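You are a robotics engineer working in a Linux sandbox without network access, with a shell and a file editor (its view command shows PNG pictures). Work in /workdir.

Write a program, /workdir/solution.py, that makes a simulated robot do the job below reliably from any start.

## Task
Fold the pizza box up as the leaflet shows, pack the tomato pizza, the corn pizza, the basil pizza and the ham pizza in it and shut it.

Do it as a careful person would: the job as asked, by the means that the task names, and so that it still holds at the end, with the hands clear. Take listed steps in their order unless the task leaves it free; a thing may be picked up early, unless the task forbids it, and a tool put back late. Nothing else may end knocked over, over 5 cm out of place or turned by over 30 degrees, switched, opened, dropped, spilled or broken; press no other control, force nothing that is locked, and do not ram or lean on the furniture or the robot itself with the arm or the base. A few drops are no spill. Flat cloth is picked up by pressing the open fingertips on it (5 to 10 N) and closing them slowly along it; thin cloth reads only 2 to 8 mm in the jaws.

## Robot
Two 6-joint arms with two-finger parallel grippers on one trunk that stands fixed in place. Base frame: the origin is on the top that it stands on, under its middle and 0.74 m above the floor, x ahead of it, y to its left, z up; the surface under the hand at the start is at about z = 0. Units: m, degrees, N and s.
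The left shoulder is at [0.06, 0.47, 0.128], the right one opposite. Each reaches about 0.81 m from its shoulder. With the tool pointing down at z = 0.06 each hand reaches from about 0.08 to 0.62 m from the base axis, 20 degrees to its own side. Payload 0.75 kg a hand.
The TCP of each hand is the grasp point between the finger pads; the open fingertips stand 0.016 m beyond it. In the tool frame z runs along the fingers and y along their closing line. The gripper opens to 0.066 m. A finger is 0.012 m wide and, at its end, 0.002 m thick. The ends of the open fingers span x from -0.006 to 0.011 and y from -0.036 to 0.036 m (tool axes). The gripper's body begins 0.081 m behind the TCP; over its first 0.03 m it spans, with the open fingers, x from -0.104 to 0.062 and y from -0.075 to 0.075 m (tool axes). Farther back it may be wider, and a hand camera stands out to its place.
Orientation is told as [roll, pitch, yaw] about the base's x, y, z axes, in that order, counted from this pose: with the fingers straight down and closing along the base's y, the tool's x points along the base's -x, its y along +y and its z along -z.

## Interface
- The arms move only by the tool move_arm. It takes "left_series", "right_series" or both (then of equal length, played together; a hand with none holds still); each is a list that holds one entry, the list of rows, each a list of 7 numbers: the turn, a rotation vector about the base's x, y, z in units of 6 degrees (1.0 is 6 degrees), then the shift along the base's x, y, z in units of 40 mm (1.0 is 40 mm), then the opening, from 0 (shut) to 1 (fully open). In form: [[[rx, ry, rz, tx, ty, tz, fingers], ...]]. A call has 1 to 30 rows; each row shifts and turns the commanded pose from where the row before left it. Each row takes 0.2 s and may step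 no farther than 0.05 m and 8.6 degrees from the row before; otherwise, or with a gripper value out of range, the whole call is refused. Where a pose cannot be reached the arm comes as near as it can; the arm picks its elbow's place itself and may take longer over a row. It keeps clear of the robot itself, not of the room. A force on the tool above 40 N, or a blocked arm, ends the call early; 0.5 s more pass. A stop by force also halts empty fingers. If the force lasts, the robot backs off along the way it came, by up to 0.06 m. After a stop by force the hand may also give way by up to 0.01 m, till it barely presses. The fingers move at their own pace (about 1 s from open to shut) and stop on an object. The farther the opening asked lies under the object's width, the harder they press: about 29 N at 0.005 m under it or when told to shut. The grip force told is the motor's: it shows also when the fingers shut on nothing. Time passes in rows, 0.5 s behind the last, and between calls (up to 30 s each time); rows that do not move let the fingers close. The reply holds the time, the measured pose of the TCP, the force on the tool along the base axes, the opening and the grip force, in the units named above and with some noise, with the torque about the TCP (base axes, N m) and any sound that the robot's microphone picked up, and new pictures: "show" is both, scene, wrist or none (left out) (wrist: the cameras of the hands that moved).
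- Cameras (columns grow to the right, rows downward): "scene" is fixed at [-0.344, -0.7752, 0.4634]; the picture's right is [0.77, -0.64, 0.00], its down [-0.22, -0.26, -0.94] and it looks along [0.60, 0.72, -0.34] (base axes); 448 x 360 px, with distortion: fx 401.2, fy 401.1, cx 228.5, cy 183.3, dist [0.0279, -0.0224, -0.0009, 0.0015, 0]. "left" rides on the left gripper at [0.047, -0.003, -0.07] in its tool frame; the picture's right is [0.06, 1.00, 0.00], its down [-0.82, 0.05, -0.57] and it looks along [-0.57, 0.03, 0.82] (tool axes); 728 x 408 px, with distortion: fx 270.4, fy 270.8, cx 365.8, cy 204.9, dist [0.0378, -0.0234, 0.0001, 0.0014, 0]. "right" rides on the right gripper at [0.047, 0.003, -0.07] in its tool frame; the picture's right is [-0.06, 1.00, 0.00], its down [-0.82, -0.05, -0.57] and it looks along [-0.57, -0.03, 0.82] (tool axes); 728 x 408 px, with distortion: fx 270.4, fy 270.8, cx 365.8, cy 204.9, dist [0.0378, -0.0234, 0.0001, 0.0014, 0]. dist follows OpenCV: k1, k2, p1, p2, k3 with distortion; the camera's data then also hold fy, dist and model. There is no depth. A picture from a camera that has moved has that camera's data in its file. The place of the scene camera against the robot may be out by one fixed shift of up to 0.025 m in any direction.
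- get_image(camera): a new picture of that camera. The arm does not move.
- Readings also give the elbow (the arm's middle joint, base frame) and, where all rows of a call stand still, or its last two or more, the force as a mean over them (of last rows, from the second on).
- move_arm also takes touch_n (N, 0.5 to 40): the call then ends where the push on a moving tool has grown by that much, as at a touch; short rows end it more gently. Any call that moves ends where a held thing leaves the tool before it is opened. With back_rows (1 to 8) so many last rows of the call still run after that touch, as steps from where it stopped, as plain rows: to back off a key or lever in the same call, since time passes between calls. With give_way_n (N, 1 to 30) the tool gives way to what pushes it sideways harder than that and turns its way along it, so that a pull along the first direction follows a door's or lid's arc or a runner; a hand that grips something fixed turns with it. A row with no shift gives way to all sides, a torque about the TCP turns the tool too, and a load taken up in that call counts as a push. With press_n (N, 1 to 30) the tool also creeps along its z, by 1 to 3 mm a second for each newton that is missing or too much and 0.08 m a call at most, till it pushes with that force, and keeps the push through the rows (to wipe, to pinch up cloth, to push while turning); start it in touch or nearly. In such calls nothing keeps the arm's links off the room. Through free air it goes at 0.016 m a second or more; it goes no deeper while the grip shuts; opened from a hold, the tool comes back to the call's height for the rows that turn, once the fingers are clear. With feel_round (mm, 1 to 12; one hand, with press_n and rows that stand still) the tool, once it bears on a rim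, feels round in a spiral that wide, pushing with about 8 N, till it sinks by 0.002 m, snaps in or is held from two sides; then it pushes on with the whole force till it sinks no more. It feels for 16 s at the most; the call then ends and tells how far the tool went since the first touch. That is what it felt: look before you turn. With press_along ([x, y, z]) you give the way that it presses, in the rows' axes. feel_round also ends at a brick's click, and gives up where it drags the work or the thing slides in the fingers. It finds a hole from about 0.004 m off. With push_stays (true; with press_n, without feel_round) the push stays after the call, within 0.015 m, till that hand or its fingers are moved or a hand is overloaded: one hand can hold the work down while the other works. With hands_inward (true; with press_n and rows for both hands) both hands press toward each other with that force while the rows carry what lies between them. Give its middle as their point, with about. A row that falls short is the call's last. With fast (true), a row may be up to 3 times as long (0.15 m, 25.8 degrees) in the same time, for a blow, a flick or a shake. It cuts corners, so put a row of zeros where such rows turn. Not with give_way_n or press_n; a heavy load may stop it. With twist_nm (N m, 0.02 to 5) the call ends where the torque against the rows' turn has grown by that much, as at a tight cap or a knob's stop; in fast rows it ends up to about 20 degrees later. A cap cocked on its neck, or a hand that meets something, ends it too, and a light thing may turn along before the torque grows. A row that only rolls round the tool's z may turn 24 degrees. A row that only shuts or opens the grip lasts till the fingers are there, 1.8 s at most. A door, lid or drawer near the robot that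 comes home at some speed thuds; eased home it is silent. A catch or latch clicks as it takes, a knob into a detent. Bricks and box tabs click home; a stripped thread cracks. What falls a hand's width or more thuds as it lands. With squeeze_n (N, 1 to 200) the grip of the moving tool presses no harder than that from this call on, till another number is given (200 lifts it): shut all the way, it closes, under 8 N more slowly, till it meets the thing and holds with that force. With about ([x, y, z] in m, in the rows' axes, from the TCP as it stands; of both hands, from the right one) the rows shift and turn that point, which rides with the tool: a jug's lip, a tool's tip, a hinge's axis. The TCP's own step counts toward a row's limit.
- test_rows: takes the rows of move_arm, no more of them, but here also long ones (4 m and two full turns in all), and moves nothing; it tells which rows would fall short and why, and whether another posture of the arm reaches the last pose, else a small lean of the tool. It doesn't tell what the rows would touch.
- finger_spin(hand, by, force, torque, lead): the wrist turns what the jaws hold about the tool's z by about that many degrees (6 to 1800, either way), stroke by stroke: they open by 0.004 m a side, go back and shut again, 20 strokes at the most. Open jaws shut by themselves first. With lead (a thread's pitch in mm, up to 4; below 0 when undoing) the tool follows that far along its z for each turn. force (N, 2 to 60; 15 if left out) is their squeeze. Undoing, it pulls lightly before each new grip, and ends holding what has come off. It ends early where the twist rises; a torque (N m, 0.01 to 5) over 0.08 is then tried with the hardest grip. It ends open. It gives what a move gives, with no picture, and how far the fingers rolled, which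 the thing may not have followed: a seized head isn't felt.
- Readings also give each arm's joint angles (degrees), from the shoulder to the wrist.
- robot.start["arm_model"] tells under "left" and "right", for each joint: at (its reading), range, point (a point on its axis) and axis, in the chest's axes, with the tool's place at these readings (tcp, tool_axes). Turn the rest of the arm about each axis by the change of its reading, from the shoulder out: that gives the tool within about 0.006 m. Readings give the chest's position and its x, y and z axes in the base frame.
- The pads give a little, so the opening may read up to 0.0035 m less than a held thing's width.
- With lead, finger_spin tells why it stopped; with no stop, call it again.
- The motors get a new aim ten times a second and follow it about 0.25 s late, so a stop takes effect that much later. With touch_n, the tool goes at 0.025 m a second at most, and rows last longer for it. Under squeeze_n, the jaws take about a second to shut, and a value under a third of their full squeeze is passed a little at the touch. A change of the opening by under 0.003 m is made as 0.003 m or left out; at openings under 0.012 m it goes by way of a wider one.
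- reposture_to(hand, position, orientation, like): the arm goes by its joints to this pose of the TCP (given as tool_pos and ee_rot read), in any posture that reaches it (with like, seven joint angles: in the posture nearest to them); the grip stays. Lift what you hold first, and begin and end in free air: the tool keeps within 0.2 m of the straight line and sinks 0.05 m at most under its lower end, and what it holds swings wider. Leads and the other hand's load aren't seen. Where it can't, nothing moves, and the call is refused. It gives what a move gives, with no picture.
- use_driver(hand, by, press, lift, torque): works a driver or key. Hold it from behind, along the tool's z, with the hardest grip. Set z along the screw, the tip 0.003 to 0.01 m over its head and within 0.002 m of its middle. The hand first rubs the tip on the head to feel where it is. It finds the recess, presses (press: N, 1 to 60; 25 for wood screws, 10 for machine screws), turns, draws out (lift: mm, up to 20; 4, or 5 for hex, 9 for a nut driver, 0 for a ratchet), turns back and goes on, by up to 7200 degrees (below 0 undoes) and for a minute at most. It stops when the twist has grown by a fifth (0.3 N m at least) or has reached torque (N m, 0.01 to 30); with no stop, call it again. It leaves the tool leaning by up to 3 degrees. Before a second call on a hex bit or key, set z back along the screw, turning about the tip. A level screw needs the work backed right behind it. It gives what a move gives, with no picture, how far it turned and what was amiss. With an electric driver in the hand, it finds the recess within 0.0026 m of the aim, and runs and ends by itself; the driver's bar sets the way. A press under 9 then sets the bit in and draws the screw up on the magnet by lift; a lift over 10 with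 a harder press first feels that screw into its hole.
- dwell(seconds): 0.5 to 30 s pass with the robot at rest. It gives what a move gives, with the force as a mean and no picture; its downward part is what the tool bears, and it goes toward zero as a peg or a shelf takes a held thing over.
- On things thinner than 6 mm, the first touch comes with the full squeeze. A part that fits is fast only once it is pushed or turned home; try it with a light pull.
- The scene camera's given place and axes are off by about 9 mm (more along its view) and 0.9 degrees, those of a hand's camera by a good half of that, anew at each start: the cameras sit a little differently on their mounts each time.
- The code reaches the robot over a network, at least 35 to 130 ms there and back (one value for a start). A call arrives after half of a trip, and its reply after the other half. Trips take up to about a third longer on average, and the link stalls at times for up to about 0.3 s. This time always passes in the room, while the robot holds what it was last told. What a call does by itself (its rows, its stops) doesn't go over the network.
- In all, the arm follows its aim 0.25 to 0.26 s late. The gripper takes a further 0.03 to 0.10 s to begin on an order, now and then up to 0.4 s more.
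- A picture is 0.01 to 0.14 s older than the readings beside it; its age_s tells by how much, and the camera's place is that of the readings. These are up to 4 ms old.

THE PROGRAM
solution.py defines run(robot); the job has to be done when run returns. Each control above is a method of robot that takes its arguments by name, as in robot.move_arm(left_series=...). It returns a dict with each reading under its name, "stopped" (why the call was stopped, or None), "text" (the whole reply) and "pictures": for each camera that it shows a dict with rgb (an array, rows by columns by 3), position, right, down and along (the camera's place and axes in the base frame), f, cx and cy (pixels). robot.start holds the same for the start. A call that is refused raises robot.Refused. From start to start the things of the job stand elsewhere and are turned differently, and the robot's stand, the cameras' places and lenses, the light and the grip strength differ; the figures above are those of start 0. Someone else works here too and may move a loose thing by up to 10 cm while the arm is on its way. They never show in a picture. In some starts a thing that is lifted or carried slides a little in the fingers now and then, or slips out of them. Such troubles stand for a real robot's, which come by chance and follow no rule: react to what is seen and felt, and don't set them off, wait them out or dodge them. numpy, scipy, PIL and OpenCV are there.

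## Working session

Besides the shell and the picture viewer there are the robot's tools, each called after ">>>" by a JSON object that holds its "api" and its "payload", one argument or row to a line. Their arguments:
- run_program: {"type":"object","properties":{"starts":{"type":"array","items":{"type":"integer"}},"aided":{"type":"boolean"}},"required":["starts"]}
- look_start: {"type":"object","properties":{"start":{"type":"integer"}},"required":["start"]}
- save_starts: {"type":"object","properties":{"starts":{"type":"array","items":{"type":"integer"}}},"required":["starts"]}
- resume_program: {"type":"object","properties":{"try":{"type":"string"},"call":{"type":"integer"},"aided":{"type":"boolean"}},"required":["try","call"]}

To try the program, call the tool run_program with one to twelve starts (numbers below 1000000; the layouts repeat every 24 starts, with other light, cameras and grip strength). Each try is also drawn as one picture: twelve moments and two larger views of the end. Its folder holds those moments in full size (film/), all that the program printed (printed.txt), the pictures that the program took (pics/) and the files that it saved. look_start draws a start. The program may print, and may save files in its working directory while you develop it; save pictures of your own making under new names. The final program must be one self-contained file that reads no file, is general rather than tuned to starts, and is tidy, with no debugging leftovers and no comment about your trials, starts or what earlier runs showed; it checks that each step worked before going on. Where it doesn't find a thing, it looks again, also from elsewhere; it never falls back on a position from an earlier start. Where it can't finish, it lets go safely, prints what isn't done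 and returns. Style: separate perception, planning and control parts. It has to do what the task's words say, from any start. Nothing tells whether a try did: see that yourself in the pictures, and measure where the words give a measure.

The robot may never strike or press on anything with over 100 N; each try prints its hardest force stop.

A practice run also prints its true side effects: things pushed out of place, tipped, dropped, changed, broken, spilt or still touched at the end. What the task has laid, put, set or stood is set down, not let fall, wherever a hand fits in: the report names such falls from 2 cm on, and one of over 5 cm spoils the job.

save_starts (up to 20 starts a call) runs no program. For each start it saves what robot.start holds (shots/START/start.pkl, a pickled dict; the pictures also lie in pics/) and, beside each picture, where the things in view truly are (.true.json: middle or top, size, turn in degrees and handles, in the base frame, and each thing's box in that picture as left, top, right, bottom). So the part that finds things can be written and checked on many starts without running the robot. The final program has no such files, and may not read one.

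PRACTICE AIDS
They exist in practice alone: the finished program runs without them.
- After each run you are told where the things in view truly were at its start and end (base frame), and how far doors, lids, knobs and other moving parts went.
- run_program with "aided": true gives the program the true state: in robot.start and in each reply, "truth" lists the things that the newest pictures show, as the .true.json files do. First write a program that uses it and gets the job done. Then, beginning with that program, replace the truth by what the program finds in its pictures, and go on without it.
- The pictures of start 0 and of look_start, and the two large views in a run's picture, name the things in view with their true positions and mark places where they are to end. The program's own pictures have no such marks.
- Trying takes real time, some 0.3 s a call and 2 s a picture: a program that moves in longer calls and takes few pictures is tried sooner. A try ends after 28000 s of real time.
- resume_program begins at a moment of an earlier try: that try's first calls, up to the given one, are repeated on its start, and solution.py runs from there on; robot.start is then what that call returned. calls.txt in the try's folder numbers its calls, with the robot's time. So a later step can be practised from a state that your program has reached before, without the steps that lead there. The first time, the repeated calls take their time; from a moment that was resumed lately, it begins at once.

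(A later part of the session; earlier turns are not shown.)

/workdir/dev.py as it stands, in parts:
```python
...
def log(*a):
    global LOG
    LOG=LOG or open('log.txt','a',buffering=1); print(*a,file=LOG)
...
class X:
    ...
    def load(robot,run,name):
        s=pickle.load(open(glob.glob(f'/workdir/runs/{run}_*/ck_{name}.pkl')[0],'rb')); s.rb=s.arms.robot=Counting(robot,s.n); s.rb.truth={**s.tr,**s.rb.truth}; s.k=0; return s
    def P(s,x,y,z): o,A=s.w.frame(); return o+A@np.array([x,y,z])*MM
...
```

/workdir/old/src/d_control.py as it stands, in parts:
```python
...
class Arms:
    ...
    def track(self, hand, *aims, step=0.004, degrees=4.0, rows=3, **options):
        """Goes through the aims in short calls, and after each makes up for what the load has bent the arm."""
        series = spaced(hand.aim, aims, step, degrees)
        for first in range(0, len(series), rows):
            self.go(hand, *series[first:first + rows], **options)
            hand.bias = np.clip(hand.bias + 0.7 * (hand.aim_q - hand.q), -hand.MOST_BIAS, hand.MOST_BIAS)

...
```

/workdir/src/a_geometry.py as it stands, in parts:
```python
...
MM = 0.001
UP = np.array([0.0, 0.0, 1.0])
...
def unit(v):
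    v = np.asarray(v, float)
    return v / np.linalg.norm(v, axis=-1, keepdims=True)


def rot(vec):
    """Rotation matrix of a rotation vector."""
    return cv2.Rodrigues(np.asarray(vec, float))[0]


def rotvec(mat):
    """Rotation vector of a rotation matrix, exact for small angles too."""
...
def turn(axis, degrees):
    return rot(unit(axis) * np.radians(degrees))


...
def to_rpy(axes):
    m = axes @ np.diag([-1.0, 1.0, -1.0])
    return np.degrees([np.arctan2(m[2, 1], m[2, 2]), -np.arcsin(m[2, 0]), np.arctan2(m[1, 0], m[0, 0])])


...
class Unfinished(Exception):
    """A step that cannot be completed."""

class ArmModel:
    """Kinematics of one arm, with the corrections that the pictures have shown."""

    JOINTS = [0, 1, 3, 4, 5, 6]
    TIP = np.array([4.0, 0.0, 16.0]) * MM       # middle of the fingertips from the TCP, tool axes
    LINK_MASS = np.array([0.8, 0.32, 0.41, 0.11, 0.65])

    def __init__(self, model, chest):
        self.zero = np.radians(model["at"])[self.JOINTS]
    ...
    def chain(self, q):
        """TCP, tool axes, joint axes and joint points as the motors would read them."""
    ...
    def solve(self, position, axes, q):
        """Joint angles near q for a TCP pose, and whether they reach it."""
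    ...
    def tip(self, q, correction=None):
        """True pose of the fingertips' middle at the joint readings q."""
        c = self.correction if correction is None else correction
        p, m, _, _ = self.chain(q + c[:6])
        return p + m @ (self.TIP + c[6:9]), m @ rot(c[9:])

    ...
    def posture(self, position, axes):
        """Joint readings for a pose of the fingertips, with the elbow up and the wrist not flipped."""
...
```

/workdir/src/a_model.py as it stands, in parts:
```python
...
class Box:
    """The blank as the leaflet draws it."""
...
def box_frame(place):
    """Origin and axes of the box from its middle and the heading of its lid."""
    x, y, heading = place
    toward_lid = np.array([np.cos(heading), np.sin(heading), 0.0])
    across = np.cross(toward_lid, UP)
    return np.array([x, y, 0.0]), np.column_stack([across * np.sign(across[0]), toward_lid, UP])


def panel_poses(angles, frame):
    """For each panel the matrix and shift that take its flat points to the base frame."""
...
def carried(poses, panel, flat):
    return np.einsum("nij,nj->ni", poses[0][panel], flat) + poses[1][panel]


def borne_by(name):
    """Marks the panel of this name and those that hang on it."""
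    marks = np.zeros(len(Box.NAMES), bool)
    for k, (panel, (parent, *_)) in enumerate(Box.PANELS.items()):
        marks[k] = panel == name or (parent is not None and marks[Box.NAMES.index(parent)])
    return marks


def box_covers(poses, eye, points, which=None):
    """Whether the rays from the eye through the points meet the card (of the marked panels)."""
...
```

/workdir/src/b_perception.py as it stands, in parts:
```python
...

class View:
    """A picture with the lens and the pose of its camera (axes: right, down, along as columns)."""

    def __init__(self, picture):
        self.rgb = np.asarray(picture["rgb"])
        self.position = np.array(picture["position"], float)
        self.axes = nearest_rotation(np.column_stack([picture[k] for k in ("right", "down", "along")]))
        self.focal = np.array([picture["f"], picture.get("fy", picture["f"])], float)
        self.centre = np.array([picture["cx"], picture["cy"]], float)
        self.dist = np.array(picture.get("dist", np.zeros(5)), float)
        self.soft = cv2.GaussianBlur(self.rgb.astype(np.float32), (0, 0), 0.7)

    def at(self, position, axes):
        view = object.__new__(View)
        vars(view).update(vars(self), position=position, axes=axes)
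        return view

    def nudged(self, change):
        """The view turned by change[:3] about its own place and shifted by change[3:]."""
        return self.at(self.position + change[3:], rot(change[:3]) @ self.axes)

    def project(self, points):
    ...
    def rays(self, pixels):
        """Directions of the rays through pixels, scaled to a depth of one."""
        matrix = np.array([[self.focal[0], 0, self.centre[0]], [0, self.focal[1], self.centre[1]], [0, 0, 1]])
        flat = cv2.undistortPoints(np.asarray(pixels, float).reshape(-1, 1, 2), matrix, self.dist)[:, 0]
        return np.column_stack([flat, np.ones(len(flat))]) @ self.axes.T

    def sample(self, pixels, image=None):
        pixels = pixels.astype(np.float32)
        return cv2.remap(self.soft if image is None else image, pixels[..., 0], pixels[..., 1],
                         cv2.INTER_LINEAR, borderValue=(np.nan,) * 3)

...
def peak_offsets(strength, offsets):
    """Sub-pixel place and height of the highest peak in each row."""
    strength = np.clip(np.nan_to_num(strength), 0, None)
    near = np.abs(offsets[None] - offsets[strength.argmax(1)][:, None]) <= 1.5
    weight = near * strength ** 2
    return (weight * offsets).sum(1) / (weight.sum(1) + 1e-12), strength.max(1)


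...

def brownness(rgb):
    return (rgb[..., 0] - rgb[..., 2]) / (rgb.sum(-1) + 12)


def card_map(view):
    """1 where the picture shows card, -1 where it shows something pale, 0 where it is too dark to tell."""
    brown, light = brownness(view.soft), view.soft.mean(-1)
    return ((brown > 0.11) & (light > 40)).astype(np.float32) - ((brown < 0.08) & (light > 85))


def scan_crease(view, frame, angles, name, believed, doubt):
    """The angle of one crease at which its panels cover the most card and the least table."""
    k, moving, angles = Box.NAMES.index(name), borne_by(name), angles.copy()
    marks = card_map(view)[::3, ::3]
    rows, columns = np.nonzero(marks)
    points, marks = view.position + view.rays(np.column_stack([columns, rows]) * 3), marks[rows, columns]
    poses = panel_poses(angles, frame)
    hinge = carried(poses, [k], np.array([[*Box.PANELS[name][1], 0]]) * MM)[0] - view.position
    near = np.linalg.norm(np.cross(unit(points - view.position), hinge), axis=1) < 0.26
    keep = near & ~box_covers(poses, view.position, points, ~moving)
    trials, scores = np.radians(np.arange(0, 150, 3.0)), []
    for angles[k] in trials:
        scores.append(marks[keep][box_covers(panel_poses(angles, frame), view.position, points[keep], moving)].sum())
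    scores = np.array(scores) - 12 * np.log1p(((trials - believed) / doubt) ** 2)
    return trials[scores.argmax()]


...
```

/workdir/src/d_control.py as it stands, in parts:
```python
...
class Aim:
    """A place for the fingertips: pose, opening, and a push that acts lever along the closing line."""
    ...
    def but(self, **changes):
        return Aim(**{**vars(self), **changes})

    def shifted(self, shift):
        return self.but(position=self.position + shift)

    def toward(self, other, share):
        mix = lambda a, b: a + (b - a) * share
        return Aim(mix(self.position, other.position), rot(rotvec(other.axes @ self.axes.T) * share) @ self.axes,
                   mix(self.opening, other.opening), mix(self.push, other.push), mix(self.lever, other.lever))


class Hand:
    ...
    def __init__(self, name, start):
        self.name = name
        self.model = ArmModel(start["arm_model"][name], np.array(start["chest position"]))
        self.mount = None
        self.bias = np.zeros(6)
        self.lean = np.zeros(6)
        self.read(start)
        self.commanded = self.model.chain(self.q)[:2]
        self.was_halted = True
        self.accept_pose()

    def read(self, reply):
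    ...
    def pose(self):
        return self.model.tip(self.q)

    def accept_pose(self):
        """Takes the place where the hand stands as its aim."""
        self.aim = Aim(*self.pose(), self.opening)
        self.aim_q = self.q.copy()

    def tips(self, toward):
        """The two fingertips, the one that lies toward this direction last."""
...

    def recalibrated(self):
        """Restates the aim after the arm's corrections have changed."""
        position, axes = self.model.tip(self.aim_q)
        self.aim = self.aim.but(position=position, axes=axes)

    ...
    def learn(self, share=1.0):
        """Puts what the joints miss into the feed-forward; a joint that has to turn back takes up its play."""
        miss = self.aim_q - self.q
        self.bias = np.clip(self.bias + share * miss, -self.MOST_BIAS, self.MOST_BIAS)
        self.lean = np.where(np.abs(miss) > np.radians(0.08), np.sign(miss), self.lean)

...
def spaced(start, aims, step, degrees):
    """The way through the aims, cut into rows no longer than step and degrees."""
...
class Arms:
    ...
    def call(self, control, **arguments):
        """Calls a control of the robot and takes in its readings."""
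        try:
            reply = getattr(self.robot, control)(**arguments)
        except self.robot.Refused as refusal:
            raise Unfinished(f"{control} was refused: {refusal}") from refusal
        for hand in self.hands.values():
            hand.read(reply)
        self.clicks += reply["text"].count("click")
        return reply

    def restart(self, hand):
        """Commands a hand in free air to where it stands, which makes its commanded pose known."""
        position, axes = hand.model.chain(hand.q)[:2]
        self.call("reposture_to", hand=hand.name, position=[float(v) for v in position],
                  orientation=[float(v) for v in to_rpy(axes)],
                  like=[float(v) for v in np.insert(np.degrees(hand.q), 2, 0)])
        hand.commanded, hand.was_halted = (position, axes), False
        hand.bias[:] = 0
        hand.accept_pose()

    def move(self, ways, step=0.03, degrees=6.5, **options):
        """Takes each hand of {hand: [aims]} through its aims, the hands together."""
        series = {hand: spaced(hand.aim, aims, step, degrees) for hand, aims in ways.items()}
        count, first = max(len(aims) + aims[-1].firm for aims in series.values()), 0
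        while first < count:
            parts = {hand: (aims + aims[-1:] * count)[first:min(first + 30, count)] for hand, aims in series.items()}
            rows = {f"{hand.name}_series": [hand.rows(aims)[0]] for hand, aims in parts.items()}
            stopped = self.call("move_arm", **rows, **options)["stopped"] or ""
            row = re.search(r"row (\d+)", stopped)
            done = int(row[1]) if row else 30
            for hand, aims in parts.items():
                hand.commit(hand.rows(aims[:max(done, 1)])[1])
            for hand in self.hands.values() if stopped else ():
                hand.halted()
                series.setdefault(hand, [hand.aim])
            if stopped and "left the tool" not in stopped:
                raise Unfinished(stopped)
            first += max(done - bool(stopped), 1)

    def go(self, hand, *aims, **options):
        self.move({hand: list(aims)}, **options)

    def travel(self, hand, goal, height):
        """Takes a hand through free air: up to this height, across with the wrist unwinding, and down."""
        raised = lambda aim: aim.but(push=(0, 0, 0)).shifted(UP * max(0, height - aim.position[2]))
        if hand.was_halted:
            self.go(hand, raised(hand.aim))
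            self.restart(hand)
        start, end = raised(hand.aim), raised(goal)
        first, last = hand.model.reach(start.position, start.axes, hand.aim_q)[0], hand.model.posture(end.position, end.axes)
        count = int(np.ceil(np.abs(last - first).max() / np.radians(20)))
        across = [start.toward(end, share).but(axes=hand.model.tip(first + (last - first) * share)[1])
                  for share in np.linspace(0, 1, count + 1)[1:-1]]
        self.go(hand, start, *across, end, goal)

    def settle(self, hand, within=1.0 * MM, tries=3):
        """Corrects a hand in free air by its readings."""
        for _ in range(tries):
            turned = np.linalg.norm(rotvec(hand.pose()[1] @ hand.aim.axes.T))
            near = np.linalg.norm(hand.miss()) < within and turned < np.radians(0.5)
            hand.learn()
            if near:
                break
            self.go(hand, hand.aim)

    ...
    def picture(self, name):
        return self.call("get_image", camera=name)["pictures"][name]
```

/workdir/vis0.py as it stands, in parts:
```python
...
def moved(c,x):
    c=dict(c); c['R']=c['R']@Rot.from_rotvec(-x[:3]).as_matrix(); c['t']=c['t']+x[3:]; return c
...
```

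View /workdir/tmp/a.png

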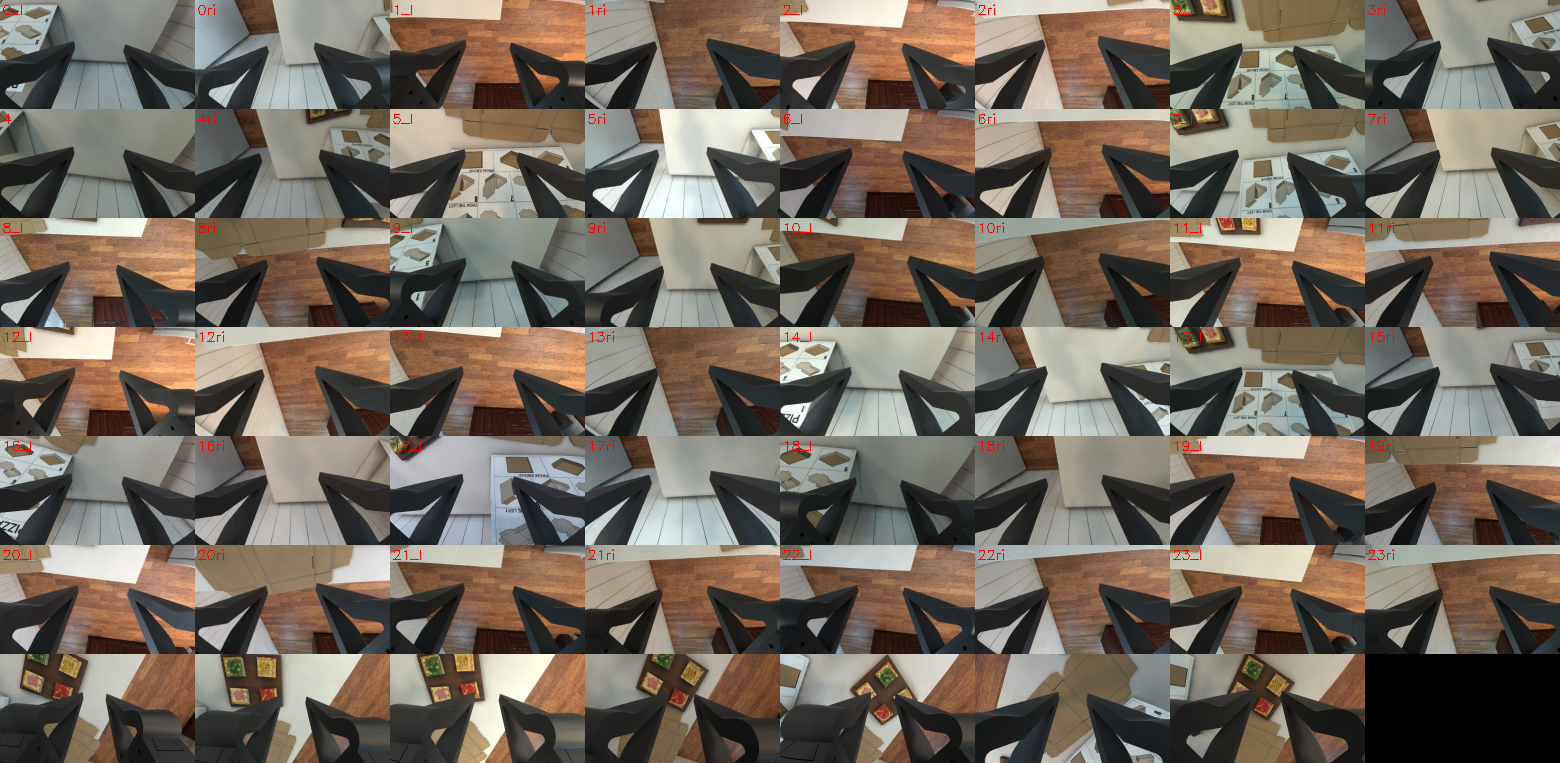

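```bash
cd /workdir; python3 - <<'E'
import glob,cv2,numpy as np,json
np.set_printoptions(suppress=True,precision=2,linewidth=200)
from dev import *
np.set_printoptions(suppress=True,precision=2,linewidth=200)
import pickle
def truth(k):
    T={}
    for f in glob.glob(f'shots/{k%24}/**/*.true.json',recursive=True):
        d=json.load(open(f)); d=d if isinstance(d,list) else d.get('things',d)
        for t in d: T[t['name']]=t
    return T
items=[(k,f) for k in range(24) for f in glob.glob(f'shots/{k}/pics/*left.png')+glob.glob(f'shots/{k}/pics/*right.png')]
items+=[(int(f.split('start')[1].split('/')[0]),f) for f in glob.glob('runs/080*/pics/006_left.png')]
for k,f in items:
    j=json.load(open(f[:-3]+'json')); j['rgb']=cv2.imread(f)[...,::-1]; v=View(j); b=truth(k).get('pizza box')
    if not b: continue
    fr=box_frame([*b['centre'][:2],np.radians(b['yaw']+90)]); poses=panel_poses(np.zeros(len(Box.NAMES)),fr)
    r,c=np.mgrid[0:200:4,0:728:4]; px=np.c_[c.ravel(),r.ravel()]; ray=v.rays(px); P=v.position-ray*(v.position[2]/ray[:,2])[:,None]
    cov=box_covers(poses,v.position,P).reshape(r.shape).astype(np.uint8); rgb=v.soft[r,c]; lit=rgb.mean(-1)>55
    ins=cv2.erode(cov,np.ones((5,5)))>0; ring=(cv2.dilate(cov,np.ones((13,13)))>0)&~(cv2.dilate(cov,np.ones((7,7)))>0)&(P[:,0].reshape(r.shape)<.3)
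    if (ins&lit).sum()<30 or (ring&lit).sum()<10: continue
    C=np.median(rgb[ins&lit],0); T=np.median(rgb[ring&lit],0); fl=(P[:,0].reshape(r.shape)>.42)&lit; Fl=np.median(rgb[fl],0) if fl.sum()>50 and abs(b['yaw'])>90 else np.ones(3)
    g=lambda a:np.log(a[[0,2]]/a[1])
    print(k,f[-9:-4],C.round(),T.round(),'br',round(float(brownness(C)),3),round(float(brownness(T)),3),'ratio',C/T,'logchroma card',g(C/T),'floor',g(Fl/T))
E
```

```text
2 _left [159. 133.  95.] [225. 218. 203.] br 0.161 0.034 ratio [0.71 0.61 0.47] logchroma card [ 0.15 -0.26] floor [ 0.35 -0.27]
3 _left [125. 106.  70.] [170. 170. 146.] br 0.174 0.047 ratio [0.74 0.62 0.48] logchroma card [ 0.16 -0.26] floor [0.   0.15]
4 right [100.  84.  60.] [136. 133. 122.] br 0.159 0.034 ratio [0.74 0.63 0.49] logchroma card [ 0.16 -0.25] floor [-0.02  0.09]
5 _left [131. 103.  71.] [210. 195. 175.] br 0.191 0.06 ratio [0.62 0.53 0.41] logchroma card [ 0.17 -0.26] floor [-0.08  0.11]
6 _left [128. 107.  81.] [175. 174. 171.] br 0.143 0.008 ratio [0.73 0.62 0.48] logchroma card [ 0.17 -0.26] floor [ 0.38 -0.27]
7 _left [121. 105.  74.] [183. 184. 165.] br 0.152 0.032 ratio [0.66 0.57 0.45] logchroma card [ 0.15 -0.25] floor [0.01 0.11]
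8 _left [153. 138. 104.] [217. 227. 218.] br 0.122 -0.002 ratio [0.71 0.61 0.48] logchroma card [ 0.15 -0.25] floor [ 0.35 -0.25]
8 right [118. 102.  74.] [169. 167. 156.] br 0.145 0.025 ratio [0.7  0.61 0.47] logchroma card [ 0.14 -0.25] floor [ 0.34 -0.25]
9 right [124. 101.  70.] [171. 168. 152.] br 0.176 0.038 ratio [0.72 0.6  0.46] logchroma card [ 0.18 -0.27] floor [-0.02  0.1 ]
11 _left [157. 137.  98.] [218. 220. 204.] br 0.144 0.021 ratio [0.72 0.62 0.48] logchroma card [ 0.14 -0.26] floor [ 0.36 -0.27]
11 right [132. 114.  86.] [190. 189. 183.] br 0.134 0.012 ratio [0.69 0.6  0.47] logchroma card [ 0.14 -0.25] floor [-0.    0.03]
12 _left [157. 129.  91.] [219. 208. 188.] br 0.169 0.049 ratio [0.72 0.62 0.48] logchroma card [ 0.14 -0.25] floor [ 0.36 -0.28]
14 right [140. 118.  84.] [178. 177. 162.] br 0.157 0.031 ratio [0.78 0.67 0.52] logchroma card [ 0.16 -0.25] floor [-0.01  0.09]
15 _left [112.  96.  69.] [158. 160. 149.] br 0.149 0.019 ratio [0.71 0.6  0.46] logchroma card [ 0.16 -0.26] floor [0.02 0.08]
19 _left [151. 131.  97.] [215. 215. 205.] br 0.138 0.016 ratio [0.7  0.61 0.47] logchroma card [ 0.14 -0.25] floor [ 0.37 -0.26]
19 right [117. 101.  75.] [192. 192. 183.] br 0.135 0.015 ratio [0.61 0.53 0.41] logchroma card [ 0.15 -0.24] floor [ 0.4  -0.28]
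20 _left [155. 135. 104.] [167. 142. 108.] br 0.127 0.136 ratio [0.93 0.95 0.96] logchroma card [-0.02  0.01] floor [0.19 0.  ]
20 right [142. 122.  95.] [158. 136. 104.] br 0.127 0.13 ratio [0.9  0.9  0.91] logchroma card [-0.  0.] floor [-0.15  0.26]
23 _left [141. 120.  84.] [204. 203. 183.] br 0.16 0.034 ratio [0.69 0.59 0.46] logchroma card [ 0.16 -0.25] floor [ 0.37 -0.28]
40 _left [110.  94.  72.] [175. 177. 174.] br 0.129 0.001 ratio [0.63 0.53 0.42] logchroma card [ 0.16 -0.25] floor [0.01 0.01]
```

```bash
cd /workdir; for r in 038 039 048 053; do echo == $r; cut -c1-215 runs/${r}_start0/log.txt | head -48; done
```

```text
== 038
   top d=42 end=15.4 in [-34.9   3.2   3.6] out [-22.2   3.9  13.8] w 16.3 8.0 F 8 22.5 yaw 2.0
   sync 0 top {'far wall': 154, 'far back ear': -57, 'far front ear': -57, 'near wall': 85, 'near back ear': -8, 'near front ear': -8} box [-3.  -0.2  0.5] 1.0 tilt 0
  [call 187] stopped in row 1 (left hand): the held thing left the tool; the commanded pose is now the measured one
   sync 1 sync {'far back ear': -31, 'far wall': 91, 'near back ear': -8, 'near wall': 85, 'far front ear': -31} box [-6.9 -3.2  0.5] -1.0 tilt 0
  [call 202] stopped in row 1 (left hand): the held thing left the tool; the commanded pose is now the measured one
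   top d=42 end=15.4 in [-36.9  -0.8   4.3] out [-24.4  -0.6  14.7] w 16.3 2.6 F -1 7.0 yaw -1.2
   sync 2 top {'near wall': 148, 'near back ear': -39, 'near front ear': -39, 'far wall': 91, 'far back ear': -31, 'far front ear': -31} box [1.  0.1 0.5] 0.0 tilt 0
   sync 3 sync {'near back ear': -30, 'near wall': 90, 'far back ear': -31, 'far wall': 91, 'near front ear': -30} box [5.  0.3 0.5] 1.0 tilt 0
== checkpoint walls call 207
   sync 4 sync {'far wall': 91, 'far back ear': -31, 'near wall': 90, 'near back ear': -30, 'far front ear': -31, 'near front ear': -30} box [ 1.1 -3.  -0.5] 0.0 tilt 0
start F tip [ 109.2 -125.3   29.6] err [ 2.2 -2.1 -2.3] [-0.3 -0.2 -0.3] w 4.2 0.0 force [-0.1 -0.4  0.3]
end F tip [ 65.1 -52.   32. ] err [-0.4  0.5  0.9] [0.1 0.1 0.3] w 4.6 0.9 force [-2.2 -4.6  0.1]
   sync 5 ear {'far front ear': 146, 'far wall': 87, 'near wall': 90, 'near back ear': -30, 'far back ear': -31} box [ 0.   0.  -0.5] 0.0 tilt 0
   sync 6 sync {'far front ear': 87, 'near wall': 90, 'near back ear': -30, 'far wall': 87, 'far back ear': -31, 'near front ear': -30} box [ 0.   0.  -0.5] 0.0 tilt 0
start F tip [-107.5 -123.5   30.3] err [-1.4  0.1 -1.5] [0.2 0.1 0.4] w 4.6 0.1 force [-0.6 -0.4  0.5]
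end F tip [-63.9 -52.8  31.2] err [ 1.5 -0.4  0.1] [-0.1 -0.1 -0.2] w 4.6 0.2 force [-0.1 -4.1  0.1]
   sync 7 ear {'near front ear': 149, 'near wall': 85, 'far wall': 87, 'far back ear': -31, 'near back ear': -30, 'far front ear': 87} box [ 0.   0.  -0.5] 0.0 tilt 0
   sync 8 sync {'far front ear': 87, 'far wall': 87, 'far back ear': -31, 'near wall': 85, 'near back ear': -30, 'near front ear': 88} box [ 0.   0.  -0.5] 0.0 tilt 0
 L tip [ 2.4 63.7  4.7] err [3.5 0.7 1.7] [-0.4 -0.5  0.8] w 65.7 0.0 force [-1.4  0.8 31.5]
== checkpoint ears call 233
== 039
   sync 0 sync {'far front ear': 87, 'near front ear': 88, 'far wall': 87, 'near wall': 85, 'far back ear': -31} box [ 0.  -1.   0.5] 0.0 tilt 0
   20 in [-13.    0.3   3. ] out [35.9  1.1 18.6] w 51.3 11.2 F 6 15.9 yaw -0.8
   top d=5 end=3.6 in [-9.5 -1.5  3.2] out [25.9  0.4 37.6] w 49.4 10.4 F -5 17.2 yaw -1.6
   sync 1 top {'inner wall': 20, 'wall top': -2, 'front wall': -1, 'far front ear': 86, 'near front ear': 88, 'far wall': 87, 'near wall': 85, 'far back ear': -31} box [ 6.5 14.2  0.5] -2.0 tilt 0
   sync 2 sync {'far front ear': 86, 'near front ear': 88, 'front wall': 1, 'wall top': -1, 'inner wall': 17, 'far wall': 87, 'near wall': 85, 'far back ear': -31} box [-1.4 -8.1  0.5] 0.0 tilt 0
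   top d=7 end=5.2 in [-9.3  3.7  5.7] out [19.3  5.4 34. ] w 40.3 11.4 F -4 20.1 yaw -1.6
   sync 3 top {'inner wall': 64, 'wall top': 3, 'far front ear': 90, 'near front ear': 88, 'far wall': 92, 'near wall': 85, 'far back ear': -31} box [ 5.9 15.5  0.5] -4.0 tilt 0
   sync 4 sync {'near front ear': 88, 'far front ear': 84, 'inner wall': 35, 'near wall': 85, 'far wall': 90, 'far back ear': -31} box [ 2.3 -1.7  0.5] 1.0 tilt 0
   top d=13 end=9.9 in [-13.7  -0.    3.2] out [-7.5  0.3  9.3] w 8.7 1.3 F 3 17.4 yaw -1.3
   sync 5 top {'inner wall': 147, 'wall top': 3, 'far front ear': 84, 'near front ear': 88, 'far wall': 90, 'near wall': 85, 'far back ear': -31} box [-0.2  2.   0.5] 0.0 tilt 0
   sync 6 sync {'inner wall': 86, 'far front ear': 84, 'near front ear': 88, 'wall top': 1, 'far wall': 90, 'near wall': 85, 'far back ear': -31} box [-7.5 -4.9  0.5] 1.0 tilt 0
== checkpoint curl call 277
   20 in [-8.5  0.3  3.1] out [45.2  1.3 21.1] w 56.6 5.6 F 7 14.0 yaw -1.0
   top d=4 end=2.5 in [-10.   -0.5   3.5] out [29.3  1.3 41.5] w 54.7 11.5 F -3 17.9 yaw -1.0
   sync 7 top {'front wall': 46, 'inner wall': 101, 'wall top': 5, 'far front ear': 86, 'near front ear': 87, 'far wall': 89, 'near wall': 85, 'far back ear': -31} box [2.  9.3 0.5] -1.0 tilt 0
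   sync 8 sync {'inner wall': 87, 'wall top': 1, 'far front ear': 86, 'near front ear': 87, 'front wall': 24, 'far wall': 89, 'near wall': 85, 'far back ear': -31} box [0.  0.  0.5] 0.0 tilt 0
[0.2 0.1 1.4]
grip L tip [89.1 22.8 18.2] err [ 2.1  2.8 -1.8] [0.2 0.  0.1] w 1.9 29.1 force [-0.4 -0.1  3.5]
moved L tip [ 81.9 -16.6  19.8] err [-1.9  1.3 -0.2] [-0.  -0.  -0.1] w 1.9 29.0 force [-0.4 -0.   0.9]
   sync 9 sync {'inner wall': 87, 'wall top': 1, 'far front ear': 86, 'near front ear': 87, 'front wall': 24, 'far wall': 89, 'near wall': 85, 'far back ear': -31} box [0.8 0.9 0.5] -0.8 tilt 0
== checkpoint front call 298
up F tip [  1.4 -76.3  58.5] err [ 1.4 -3.  -3.6] [-0.5  0.5 -0.3] w 66.1 0.6 force [-0.7 -5.1 -0.3]
   sync 10 up {'inner wall': 87, 'wall top': 1, 'front wall': 77, 'far front ear': 88, 'near front ear': 88, 'far wall': 89, 'near wall': 85, 'far back ear': -31, 'near back ear': -29} box [ 0.  -1.  -0.5] 0.0 tilt 
10 F tip [  1.8 -82.1  36.2] err [ 1.8 -2.  -3. ] [-0.5  0.1 -0.2] w 45.2 1.0 force [-0.8 -3.4  2.5]
   sync 11 10 {'inner wall': 114, 'wall top': 4, 'front wall': 70, 'far front ear': 88, 'near front ear': 88, 'far wall': 89, 'near wall': 89, 'far back ear': -31, 'near back ear': -29} box [ 0.   0.  -0.5] 0.0 tilt
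34 F tip [  1.9 -80.1  34.9] err [1.9 1.5 6.6] [ 0.8 -0.2 -0. ] w 42.2 27.8 force [-1.2 -6.9 11.2]
   sync 12 34 {'inner wall': 121, 'wall top': -1, 'front wall': 74, 'far front ear': 92, 'near front ear': 92, 'far wall': 90, 'near wall': 90, 'far back ear': -31, 'near back ear': -29} box [ 0.   0.  -0.5] 0.0 til
61 F tip [  2.3 -78.2  35.8] err [ 2.3  4.7 15.7] [ 1.4 -0.6  0. ] w 40.3 27.6 force [ -2.7 -10.2  18.2]
   sync 13 61 {'inner wall': 124, 'wall top': -2, 'front wall': 78, 'far front ear': 96, 'near front ear': 96, 'far wall': 92, 'near wall': 92, 'far back ear': -31, 'near back ear': -29} box [-0.   1.  -0.5] 0.0 til
90 F tip [  2.7 -76.2  34. ] err [ 2.7 11.8 22.5] [ 3.6 -1.1  0.3] w 37.6 28.8 force [ 0.  -2.1 17.4]
   sync 14 90 {'inner wall': 128, 'wall top': -3, 'front wall': 85, 'far front ear': 96, 'near front ear': 96, 'far wall': 92, 'near wall': 92, 'far back ear': -31, 'near back ear': -29} box [ 0.   0.  -0.5] 0.0 til
pinch F tip [  2.6 -77.5  33.6] err [ 2.6 10.5 22.1] [ 3.1 -1.1  0.3] w 32.3 28.6 force [ 0.2 -3.3 19.1]
   sync 15 pinch {'inner wall': 132, 'wall top': -3, 'front wall': 88, 'far front ear': 96, 'near front ear': 96, 'far wall': 92, 'near wall': 92, 'far back ear': -31, 'near back ear': -29} box [ 0.   0.  -0.5] 0.0 
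  [call 314] stopped in row 2 (right hand): the held thing left the tool; the commanded pose is now the measured one
   sync 16 open {'inner wall': 141, 'front wall': 90, 'wall top': 8, 'far front ear': 90, 'near front ear': 90, 'far wall': 92, 'near wall': 91, 'far back ear': -31, 'near back ear': -29} box [ 0.   0.  -0.5] 0.0 ti
   sync 17 sync {'inner wall': 141, 'front wall': 91, 'wall top': 8, 'far front ear': 90, 'near front ear': 90, 'far wall': 92, 'near wall': 91, 'far back ear': -31, 'near back ear': -29} box [ 0.   0.  -0.5] 0.0 ti
== 048
 F tip [  2.4 -90.8  42.8] err [ 2.4 -0.8  0.8] [ 0.   0.1 -0.2] w 64.6 0.1 force [ 0.9 -0.6  6.5]
   sync 0 sync {'inner wall': 87, 'front wall': 24, 'wall top': 1, 'near front ear': 88, 'far front ear': 86, 'far wall': 90, 'near wall': 91, 'near back ear': -29, 'far back ear': -31} box [ 0.  -1.  -0.5] 0.0 tilt
   sync 1 sync {'inner wall': 87, 'far wall': 90, 'near wall': 90, 'near front ear': 86, 'wall top': 1, 'far front ear': 85, 'front wall': 24, 'far back ear': -31, 'near back ear': -29} box [ 0.   0.  -0.5] 0.0 tilt
up F tip [ 50.7 -64.9  53.4] err [0.7 0.5 0.4] [-0.  -0.2 -0. ] w 66.1 0.7 force [-0.5 -5.5 -1.5]
45 F tip [ 49.5 -77.3  35.6] err [-0.5  1.7  1.5] [ 0.1 -0.1  0.1] w 27.0 1.8 force [-2.  -5.9  2.7]
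60 F tip [ 49.3 -79.2  27. ] err [-0.7  2.2 -0.7] [ 0.3 -0.1 -0.1] w 24.3 1.6 force [1.6 5.2 2.3]
pinch F tip [ 49.1 -84.6  19.1] err [-0.9  3.4  7.1] [ 1.1 -0.1  0.5] w 11.8 10.6 force [-1.1  1.   0.7]
   sync 2 pinch {'inner wall': 125, 'front wall': 91, 'wall top': 47, 'far wall': 91, 'near wall': 90} box [ 0.   0.  -0.5] 0.0 tilt 0
== checkpoint pinch call 327
over L tip [-59.  -84.   61.9] err [-1.   0.5 -2.1] [ 0.3 -0.1 -0. ] w 3.0 0.0 force [0.1 0.6 0.1]
   sync 3 over {'inner wall': 121, 'front wall': 90, 'wall top': 57, 'far wall': 91, 'near wall': 90} box [7.  0.1 0.5] 0.0 tilt 0
8 L tip [-57.2 -82.6  55.2] err [ 0.8  1.9 -0.8] [0.3 0.4 0.1] w 3.0 0.1 force [ 0.4 -0.8  6.3]
   sync 4 press {'inner wall': 121, 'front wall': 90, 'wall top': 58, 'far wall': 91, 'near wall': 90} box [0.  0.  0.5] 0.0 tilt 0
16 L tip [-57.4 -82.4  54.9] err [ 0.6  2.1 -0.1] [0.1 0.8 0.3] w 2.7 0.0 force [ 0.8 -1.4 15.8]
   sync 5 press {'inner wall': 120, 'front wall': 90, 'wall top': 59, 'far wall': 91, 'near wall': 90} box [0.  0.  0.5] 0.0 tilt 0
22 L tip [-57.3 -82.4  54.6] err [0.7 2.1 0.6] [0.  1.1 0.6] w 2.3 0.0 force [ 1.6 -1.4 21.7]
   sync 6 press {'inner wall': 119, 'front wall': 90, 'wall top': 60, 'far wall': 91, 'near wall': 90} box [0.  0.  0.5] 0.0 tilt 0
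28 L tip [-57.6 -81.7  54.5] err [0.4 2.8 1.5] [0.  1.3 0.9] w 2.3 0.1 force [ 0.9 -3.3 29.9]
   sync 7 press {'inner wall': 119, 'front wall': 90, 'wall top': 61, 'far wall': 91, 'near wall': 90} box [0.  0.  0.5] -1.0 tilt 0
   sync 8 off {'inner wall': 119, 'front wall': 90, 'wall top': 61, 'far wall': 91, 'near wall': 90} box [0.  0.  0.5] 0.0 tilt 0
 F tip [ 49.4 -86.9  18.9] err [4.9 0.5 6.9] [ 1.  -0.4  0. ] w 8.7 10.9 force [ 0.  -1.   0.2]
== 053
  [call 338] heard: click, click
   sync 0 seated {'near front ear': 90, 'inner wall': 95, 'front wall': 90, 'wall top': 85, 'far wall': 91, 'near wall': 90, 'far back ear': -31, 'near back ear': -29} box [ 2.  -2.   0.5] -2.0 tilt 0
   sync 1 sync {'near wall': 90, 'near back ear': -29, 'wall top': 84, 'inner wall': 95, 'front wall': 90, 'far wall': 91, 'far back ear': -31} box [0.  0.  0.5] 0.0 tilt 0
grip L tip [-90.5  21.6  15.8] err [-3.5  1.6 -4.2] [ 0.   0.1 -0.3] w 1.9 29.3 force [-0.5 -0.8  4.4]
moved L tip [-101.2  -45.    18.3] err [-1.6  2.3 -1.7] [ 0.2  0.  -0.1] w 1.9 29.2 force [0.9 1.2 0.6]
   sync 2 sync {'near wall': 90, 'near back ear': -29, 'near front ear': 90, 'wall top': 84, 'inner wall': 95, 'front wall': 90, 'far wall': 91, 'far back ear': -31} box [-6.1 -1.2  0.5] -0.3 tilt 0
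== checkpoint rolled call 354
  [call 355] stops so far: 1, the hardest at 42 N | stopped in row 11 (right hand): the force on the tool passed its limit at 42 N (the readings are from after the stop) (hand on the other arm); the commanded pose i
```

```bash
cd /workdir; python3 - <<'E'
import re
p='src/b_perception.py'; s=open(p).read()
head=s[:s.index('def brownness')]
head=head.replace('''    """A picture with the lens and the pose of its camera (axes: right, down, along as columns)."""

    def __init__(self, picture):
        self.rgb = np.asarray(picture["rgb"])
''','''    """A picture with the lens and the pose of its camera (axes: right, down, along as columns).

    Its colours are balanced so that the table shows as a grey of 170."""

    def __init__(self, picture, white):
''').replace('''        self.soft = cv2.GaussianBlur(self.rgb.astype(np.float32), (0, 0), 0.7)
''','''        self.rgb = cv2.GaussianBlur((picture["rgb"] * (170 / white)).astype(np.float32), (0, 0), 0.7)
        self.marks = card_map(self.rgb)
''').replace('self.soft if image is None','self.rgb if image is None')
head=head.replace('''class View:''','''def brownness(rgb):
    return (rgb[..., 0] - rgb[..., 2]) / (rgb.sum(-1) + 12)


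def is_card(rgb):
    return (brownness(rgb) > 0.075) & (rgb.mean(-1) > 36) & (rgb[..., 0] < 1.32 * rgb[..., 1])


def is_pale(rgb):
    return (brownness(rgb) < 0.05) & (rgb.mean(-1) > 80)


def card_map(rgb):
    """1 where the picture shows card, -1 where it shows something pale, and 0 elsewhere."""
    return is_card(rgb).astype(np.float32) - is_pale(rgb)


def table_colour(picture):
    """The colour in which a camera shows the pale table."""
    rgb = np.asarray(picture["rgb"], float).reshape(-1, 3)
    plain = rgb[brownness(rgb) < 0.09]
    light = plain.mean(1)
    return np.median(plain[light > 0.7 * np.percentile(light, 95)], 0)


class View:''',1)
head=head.replace('''    def sample(self, pixels, image=None):''','''    def shows(self, pixels, margin=4):
        return ((pixels > margin) & (pixels < np.array(self.rgb.shape[1::-1]) - 1 - margin)).all(-1)

    def sample(self, pixels, image=None):''')
tail='''def silhouette(eye, frame, angles, chosen=slice(None)):
    """Samples of the box's outline as seen from the eye: panel, flat place, point, tangent and way out."""
    poses = panel_poses(angles, frame)
    panel, flat = Box.EDGE_PANEL[chosen], Box.EDGE_POINT[chosen]
    points = carried(poses, panel, flat)
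    tangent = np.einsum("nij,nj->ni", poses[0][panel], Box.EDGE_ALONG[chosen])
    outward = np.cross(tangent, unit(points - eye))
    keep = np.linalg.norm(outward, axis=1) > 0.2
    outward = unit(outward + 1e-12)
    covered = lambda mm: box_covers(poses, eye, points + outward * mm * MM)
    left, right = covered(0.3), covered(-0.3)
    outward *= np.where(left, -1, 1)[:, None]
    keep &= (left != right) & ~covered(1.5) & ~covered(4.0)
    return [column[keep] for column in (panel, flat, points, tangent, outward)]


def box_edges(view, frame, angles):
    """The part of the box's outline that is in view: panel, flat place, pixel and outward normal."""
    shown = view.shows(view.project(carried(panel_poses(angles, frame), Box.EDGE_PANEL, Box.EDGE_POINT)))
    panel, flat, *edge = silhouette(view.position, frame, angles, shown)
    return (panel, flat, *view.across(*edge))


def edge_strength(view, pixels, normal, reach):
    """How much each offset along the normals looks like a step from card to table."""
    offsets = np.arange(-reach - 4, reach + 4.1, 0.5)
    rgb = view.sample(pixels[:, None] + normal[:, None] * offsets[:, None])
    brown, good = brownness(rgb), is_card(rgb[:, :-12]) & is_pale(rgb[:, 12:])
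    return np.nan_to_num((brown[:, 4:-8] - brown[:, 8:-4]) * good), offsets[6:-6]


def search_place(view, place, angles, radius, degrees, skipped=None):
    """The place around this one at which the box's outline parts card from table best, and how well."""
    marks = cv2.GaussianBlur(view.marks, (0, 0), 2)
    place, best = np.array(place, float), 0.0
    for grid, turns, band in ((8 * MM, np.arange(-degrees, degrees + 1, 3.0), 9 * MM), (2.5 * MM, range(-3, 4), 4 * MM)):
        panel, _, points, _, outward = silhouette(view.position, box_frame(place), angles)
        keep = np.flatnonzero(np.ones(len(panel), bool) if skipped is None else ~skipped[panel])[::3]
        probes = np.stack([points[keep] - band * outward[keep], points[keep] + band * outward[keep]])
        steps = np.arange(-np.ceil(radius / grid), np.ceil(radius / grid) + 1) * grid
        shifts = np.array([(x, y, 0) for x in steps for y in steps if np.hypot(x, y) < radius + grid])
        pivot, found = points.mean(0) * [1, 1, 0], []
        for angle in turns:
            spin = turn(UP, angle)
            inner, outer = (np.nan_to_num(view.sample(view.project(side + shifts[:, None]), marks))
                            for side in (probes - pivot) @ spin.T + pivot)
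            scores = (inner.clip(0) * (-outer).clip(0) + 0.3 * (inner.clip(max=0) - outer.clip(0))).sum(1)
            middle = spin @ ([*place[:2], 0] - pivot) + pivot + shifts[scores.argmax()]
            found.append((scores.max(), *middle[:2], place[2] + np.radians(angle)))
        best, *place = max(found)
        radius = 8 * MM
    return np.array(place), best


def scan_crease(view, frame, angles, name, believed, doubt):
    """The angle of one crease at which its panels cover the most card and the least table."""
    k, moving, angles = Box.NAMES.index(name), borne_by(name), angles.copy()
    marks = view.marks[::3, ::3]
    rows, columns = np.nonzero(marks)
    points, marks = view.position + view.rays(np.column_stack([columns, rows]) * 3), marks[rows, columns]
    poses = panel_poses(angles, frame)
    hinge = carried(poses, [k], np.array([[*Box.PANELS[name][1], 0]]) * MM)[0] - view.position
    near = np.linalg.norm(np.cross(unit(points - view.position), hinge), axis=1) < 0.26
    keep = near & ~box_covers(poses, view.position, points, ~moving)
    trials, scores = believed + np.radians(np.arange(-99, 100, 3.0)), []
    trials = trials[(np.abs(trials - believed) <= 3.5 * doubt) & (trials > np.radians(-60 if "ear" in name else -3))]
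    for angles[k] in trials:
        scores.append(marks[keep][box_covers(panel_poses(angles, frame), view.position, points[keep], moving)].sum())
    scores = np.array(scores) - 12 * np.log1p(((trials - believed) / doubt) ** 2)
    return trials[scores.argmax()]


class World:
    """Kalman filter over both arms' corrections, the box's place and its creases' angles."""

    ARM_DOUBT = np.r_[np.radians([1.0, 0.6, 0.6, 3.0, 1.5, 1.5]), [0.7 * MM] * 3, np.radians([0.4] * 3)]
    ARM_DRIFT = 0.04 * ARM_DOUBT
    VIEW_DOUBT = np.r_[np.radians([0.15] * 3), [0.6 * MM] * 3]
    SLOTS = {"left": slice(0, 12), "right": slice(12, 24)}
    PLACE = slice(24, 27)
    CREASES = slice(27, None)

    def __init__(self, hands):
        self.hands = hands
        self.state = np.zeros(27 + len(Box.NAMES))
        self.doubt = np.diag(np.r_[self.ARM_DOUBT, self.ARM_DOUBT, np.full(3 + len(Box.NAMES), 1e-4)] ** 2)

    @property
    def place(self):
        return self.state[self.PLACE].copy()

    @property
    def angles(self):
        return self.state[self.CREASES].copy()

    def frame(self):
        return box_frame(self.place)

    def angle(self, name):
        return float(np.degrees(self.angles[Box.NAMES.index(name)]))

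    def expect(self, name, degrees, doubt):
        """Sets what a crease is believed to stand at."""
        k = 27 + Box.NAMES.index(name)
        self.doubt[k, :] = self.doubt[:, k] = 0
        self.state[k], self.doubt[k, k] = np.radians(degrees), np.radians(doubt) ** 2

    def loosen(self, shift, degrees, place=None):
        """The box may have moved by this much, from its last place or from a new one."""
        self.doubt[self.PLACE, self.PLACE] += np.diag([shift, shift, np.radians(degrees)]) ** 2
        if place is not None:
            self.state[self.PLACE] = place

    def camera(self, hand, state):
        """Pose of a hand's camera, carried along as if the box stood at the present estimate."""
        position, axes = hand.model.tip(hand.q, state[self.SLOTS[hand.name]])
        position, axes = position + axes @ hand.mount[0], axes @ hand.mount[1]
        back = rot(UP * (self.state[26] - state[26]))
        return back @ (position - [*state[24:26], 0]) + [*self.state[24:26], 0], back @ axes

    def view(self, hand, picture):
        return View(picture, hand.white).at(*self.camera(hand, self.state))

    def take(self, gain, change, shrink):
        """The Kalman update; the hands get their new corrections."""
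        self.state = self.state + gain @ change
        self.doubt = self.doubt - gain @ shrink @ gain.T
        for name, hand in self.hands.items():
            hand.correct(self.state[self.SLOTS[name]].copy())

    def touched(self, hand, lever, height):
        """A fingertip, lever along the closing line, rests on something at this height."""
        def tip_height(state):
            position, axes = hand.model.tip(hand.q, state[self.SLOTS[hand.name]])
            return position[2] + lever * axes[2, 1]
        now = tip_height(self.state)
        link = np.array([[(tip_height(self.state + 1e-5 * e) - now) / 1e-5 for e in np.eye(len(self.state))]])
        spread = link @ self.doubt @ link.T + (0.5 * MM) ** 2
        self.take(self.doubt @ link.T / spread, np.array([height - now]), spread)

    def observe(self, hand, picture):
        """Takes in a picture and tells whether it shows the box, at its place or moved."""
        slot = self.SLOTS[hand.name]
        self.doubt[slot, slot] += np.diag(self.ARM_DRIFT ** 2)
        state, doubt = self.state, self.doubt
        for shift, degrees in ((0, 0), (8 * MM, 2), (45 * MM, 12)):
            self.state, self.doubt = state.copy(), doubt.copy()
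            self.loosen(shift, degrees)
            if self.update(hand, self.view(hand, picture)):
                return True
        self.state, self.doubt = state, doubt
        return False

    def link(self, hand, view):
        """How the view and the creases change with the state, and the inverse of their covariance."""
        count = len(Box.NAMES)
        link = np.zeros((6 + count, len(self.state)))
        link[6:, self.CREASES] = np.eye(count)
        for k in range(27):
            position, axes = self.camera(hand, self.state + 1e-5 * np.eye(len(self.state))[k])
            link[:6, k] = np.r_[rotvec(axes @ view.axes.T), position - view.position] / 1e-5
        return link, np.linalg.inv(link @ self.doubt @ link.T + np.diag(np.r_[self.VIEW_DOUBT, np.zeros(count)] ** 2))

    def update(self, hand, view):
        """Searches as widely as the doubts ask, fits, and takes the result if the picture bears it out."""
        doubts = np.sqrt(np.diag(self.doubt))
        unsure = [name for name, doubt in zip(Box.NAMES, doubts[self.CREASES]) if doubt > np.radians(6)]
        skipped = np.any([borne_by(name) for name in unsure] + [borne_by(None)], 0)
        variance = np.diag(np.linalg.inv(self.link(hand, view)[1]))
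        spread = np.sqrt(variance[3:5].max() + 0.2 ** 2 * variance[:2].max())
        change = np.zeros(6 + len(Box.NAMES))
        if spread > 4 * MM:
            degrees = 3 * min(12, np.ceil(np.degrees(np.sqrt(variance[2]))))
            place = search_place(view, self.place, self.angles, min(3 * spread, 0.13), degrees, skipped)[0]
            if doubts[self.PLACE][0] > 20 * MM:
                self.state[self.PLACE] = place
            change[2] = self.place[2] - place[2]
            change[3:6] = rot(change[:3]) @ (view.position - [*place[:2], 0]) + [*self.place[:2], 0] - view.position
        if unsure:
            change = self.fit(view, change, self.link(hand, view)[1], (16, 8, 4), skipped)[0]
            for name in unsure:
                doubt = doubts[self.CREASES][Box.NAMES.index(name)]
                angle = scan_crease(view.nudged(change[:6]), self.frame(), self.angles, name,
                                    np.radians(self.angle(name)), doubt)
                self.expect(name, np.degrees(angle), np.degrees(doubt))
            change[6:] = 0
        link, prior = self.link(hand, view)
        change, seen, borne_out = self.fit(view, change, prior, (10 if unsure else 16, 8, 4, 3, 3))
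        if not borne_out or change @ prior @ change > 45:
            return False
        self.take(self.doubt @ link.T @ prior, change, np.linalg.inv(prior) - np.linalg.inv(prior + seen))
        return True

    def fit(self, view, change, prior, reaches, skipped=None):
        """The change of the view and of the creases that lays the box's outline on the picture's.

        Also gives the information in the picture, and whether it bears the outline out."""
        frame, angles = self.frame(), self.angles
        for reach in reaches:
            panel, flat, pixels, normal = box_edges(view.nudged(change[:6]), frame, angles + change[6:])
            if len(panel) < 12:
                return change, None, False
            inner, outer = view.sample(np.stack([pixels - 5 * normal, pixels + 5 * normal]), view.marks)
            shift, height = peak_offsets(*edge_strength(view, pixels, normal, reach))
            ok = (height > 0.025) & (True if skipped is None else ~skipped[panel])
            if ok.sum() < 12:
                return change, None, False
            panel, flat, target, normal = panel[ok], flat[ok], (pixels + normal * shift[:, None])[ok], normal[ok]

            def misses(x):
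                points = carried(panel_poses(angles + x[6:], frame), panel, flat)
                return ((view.nudged(x[:6]).project(points) - target) * normal).sum(1)
            miss = misses(change)
            jac = np.column_stack([(misses(change + 1e-5 * e) - miss) / 1e-5 for e in np.eye(len(change))])
            for k in range(5):
                weight = 0.7 / (1 + (miss / (reach if k < 2 else max(0.5, reach / 8))) ** 2)
                seen = jac.T @ (jac * weight[:, None])
                change = change - np.linalg.solve(seen + prior, jac.T @ (weight * miss) + prior @ change)
                miss = misses(change)
        good, bad = (np.abs(miss) < 1.5).sum(), ((inner < -0.5) | (outer > 0.5)).sum()
        return change, seen, good >= 25 and bad < 0.3 * good
'''
open(p,'w').write(head+tail)

p='src/d_control.py'; s=open(p).read()
s=s.replace('''        self.mount = None
''','''        self.mount = None       # the camera's pose from the fingertips
        self.white = None       # the colour in which the camera shows the table
''')
s=s.replace('''        self.commanded = self.model.chain(self.q)[:2]
        self.was_halted = True
        self.accept_pose()
''','''        self.commanded = self.model.chain(self.q)[:2]
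        self.was_halted = True
        self.aim, self.aim_q = Aim(*self.pose(), self.opening), self.q
''')
s=s.replace('''    def accept_pose(self):
        """Takes the place where the hand stands as its aim."""
        self.aim = Aim(*self.pose(), self.opening)
        self.aim_q = self.q.copy()

''','')
s=s.replace('''    def recalibrated(self):
        """Restates the aim after the arm's corrections have changed."""
        position''','''    def correct(self, correction):
        """Takes new corrections of the arm, and restates the aim with them."""
        self.model.correction = correction
        position''')
s=s.replace('''        for hand in self.hands.values():
            hand.read(reply)
        self.clicks''','''        for hand in self.hands.values() if control != "get_image" else ():
            hand.read(reply)
        self.clicks''')
a=s.index('    def restart'); b=s.index('    def move')
s=s[:a]+'''    def restart(self, hand, q):
        """Sends a hand in free air to these joint angles, which makes its commanded pose known."""
        position, axes = hand.model.chain(q)[:2]
        self.call("reposture_to", hand=hand.name, position=[float(v) for v in position],
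                  orientation=[float(v) for v in to_rpy(axes)], like=[float(v) for v in np.insert(np.degrees(q), 2, 0)])
        hand.commanded, hand.was_halted = (position, axes), False
        hand.aim, hand.aim_q, hand.bias = Aim(*hand.pose(), hand.aim.opening), hand.q, np.zeros(6)

'''+s[b:]
a=s.index('    def travel'); b=s.index('    def settle')
s=s[:a]+'''    def track(self, hand, *aims, rows=3, **options):
        """Goes through the aims in short calls, and after each makes up for what the load has bent the arm."""
        series = spaced(hand.aim, aims, 4 * MM, 4.0)
        for first in range(0, len(series), rows):
            self.go(hand, *series[first:first + rows], **options)
            hand.learn(0.7)

    def travel(self, hand, goal, height):
        """Takes a hand through free air: up to this height, across with the wrist unwinding, and down."""
        raised = lambda aim: aim.but(push=(0, 0, 0)).shifted(UP * max(0, height - aim.position[2]))
        if hand.was_halted:
            self.go(hand, raised(hand.aim))
            self.restart(hand, hand.q)
        hand.bias = np.zeros(6)
        start, end, model = raised(hand.aim), raised(goal), hand.model
        first, last = model.reach(start.position, start.axes, hand.aim_q)[0], model.posture(end.position, end.axes)
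        across = []
        for share in np.linspace(0, 1, int(np.abs(last - first).max() / np.radians(15)) + 2)[1:-1]:
            q = first + (last - first) * share
            position, axes = model.tip(q)
            aim = start.toward(end, share).but(axes=axes)
            across.append(aim if model.reach(aim.position, axes, q)[1] else aim.but(position=position))
        self.go(hand, start, *across, end, goal)

'''+s[b:]
s=s.replace('''            if stopped and "left the tool" not in stopped:
                raise Unfinished(stopped)''','''            if stopped and "left the tool" not in stopped:
                raise Stopped(stopped)''')
open(p,'w').write(s)
p='src/a_geometry.py'; s=open(p).read()
s=s.replace('''class ArmModel:''','''class Stopped(Unfinished):
    """A move that the robot has ended early."""


class ArmModel:''')
open(p,'w').write(s)
E
grep -n "def learn" -A6 src/d_control.py; grep -n "def borne_by" -A7 src/a_model.py
```

```text
85:    def learn(self, share=1.0):
86-        """Puts what the joints miss into the feed-forward; a joint that has to turn back takes up its play."""
87-        miss = self.aim_q - self.q
88-        self.bias = np.clip(self.bias + share * miss, -self.MOST_BIAS, self.MOST_BIAS)
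89-        self.lean = np.where(np.abs(miss) > np.radians(0.08), np.sign(miss), self.lean)
90-
91-    def strain(self, q, aim):
83:def borne_by(name):
84-    """Marks the panel of this name and those that hang on it."""
85-    marks = np.zeros(len(Box.NAMES), bool)
86-    for k, (panel, (parent, *_)) in enumerate(Box.PANELS.items()):
87-        marks[k] = panel == name or (parent is not None and marks[Box.NAMES.index(parent)])
88-    return marks
89-
90-
```

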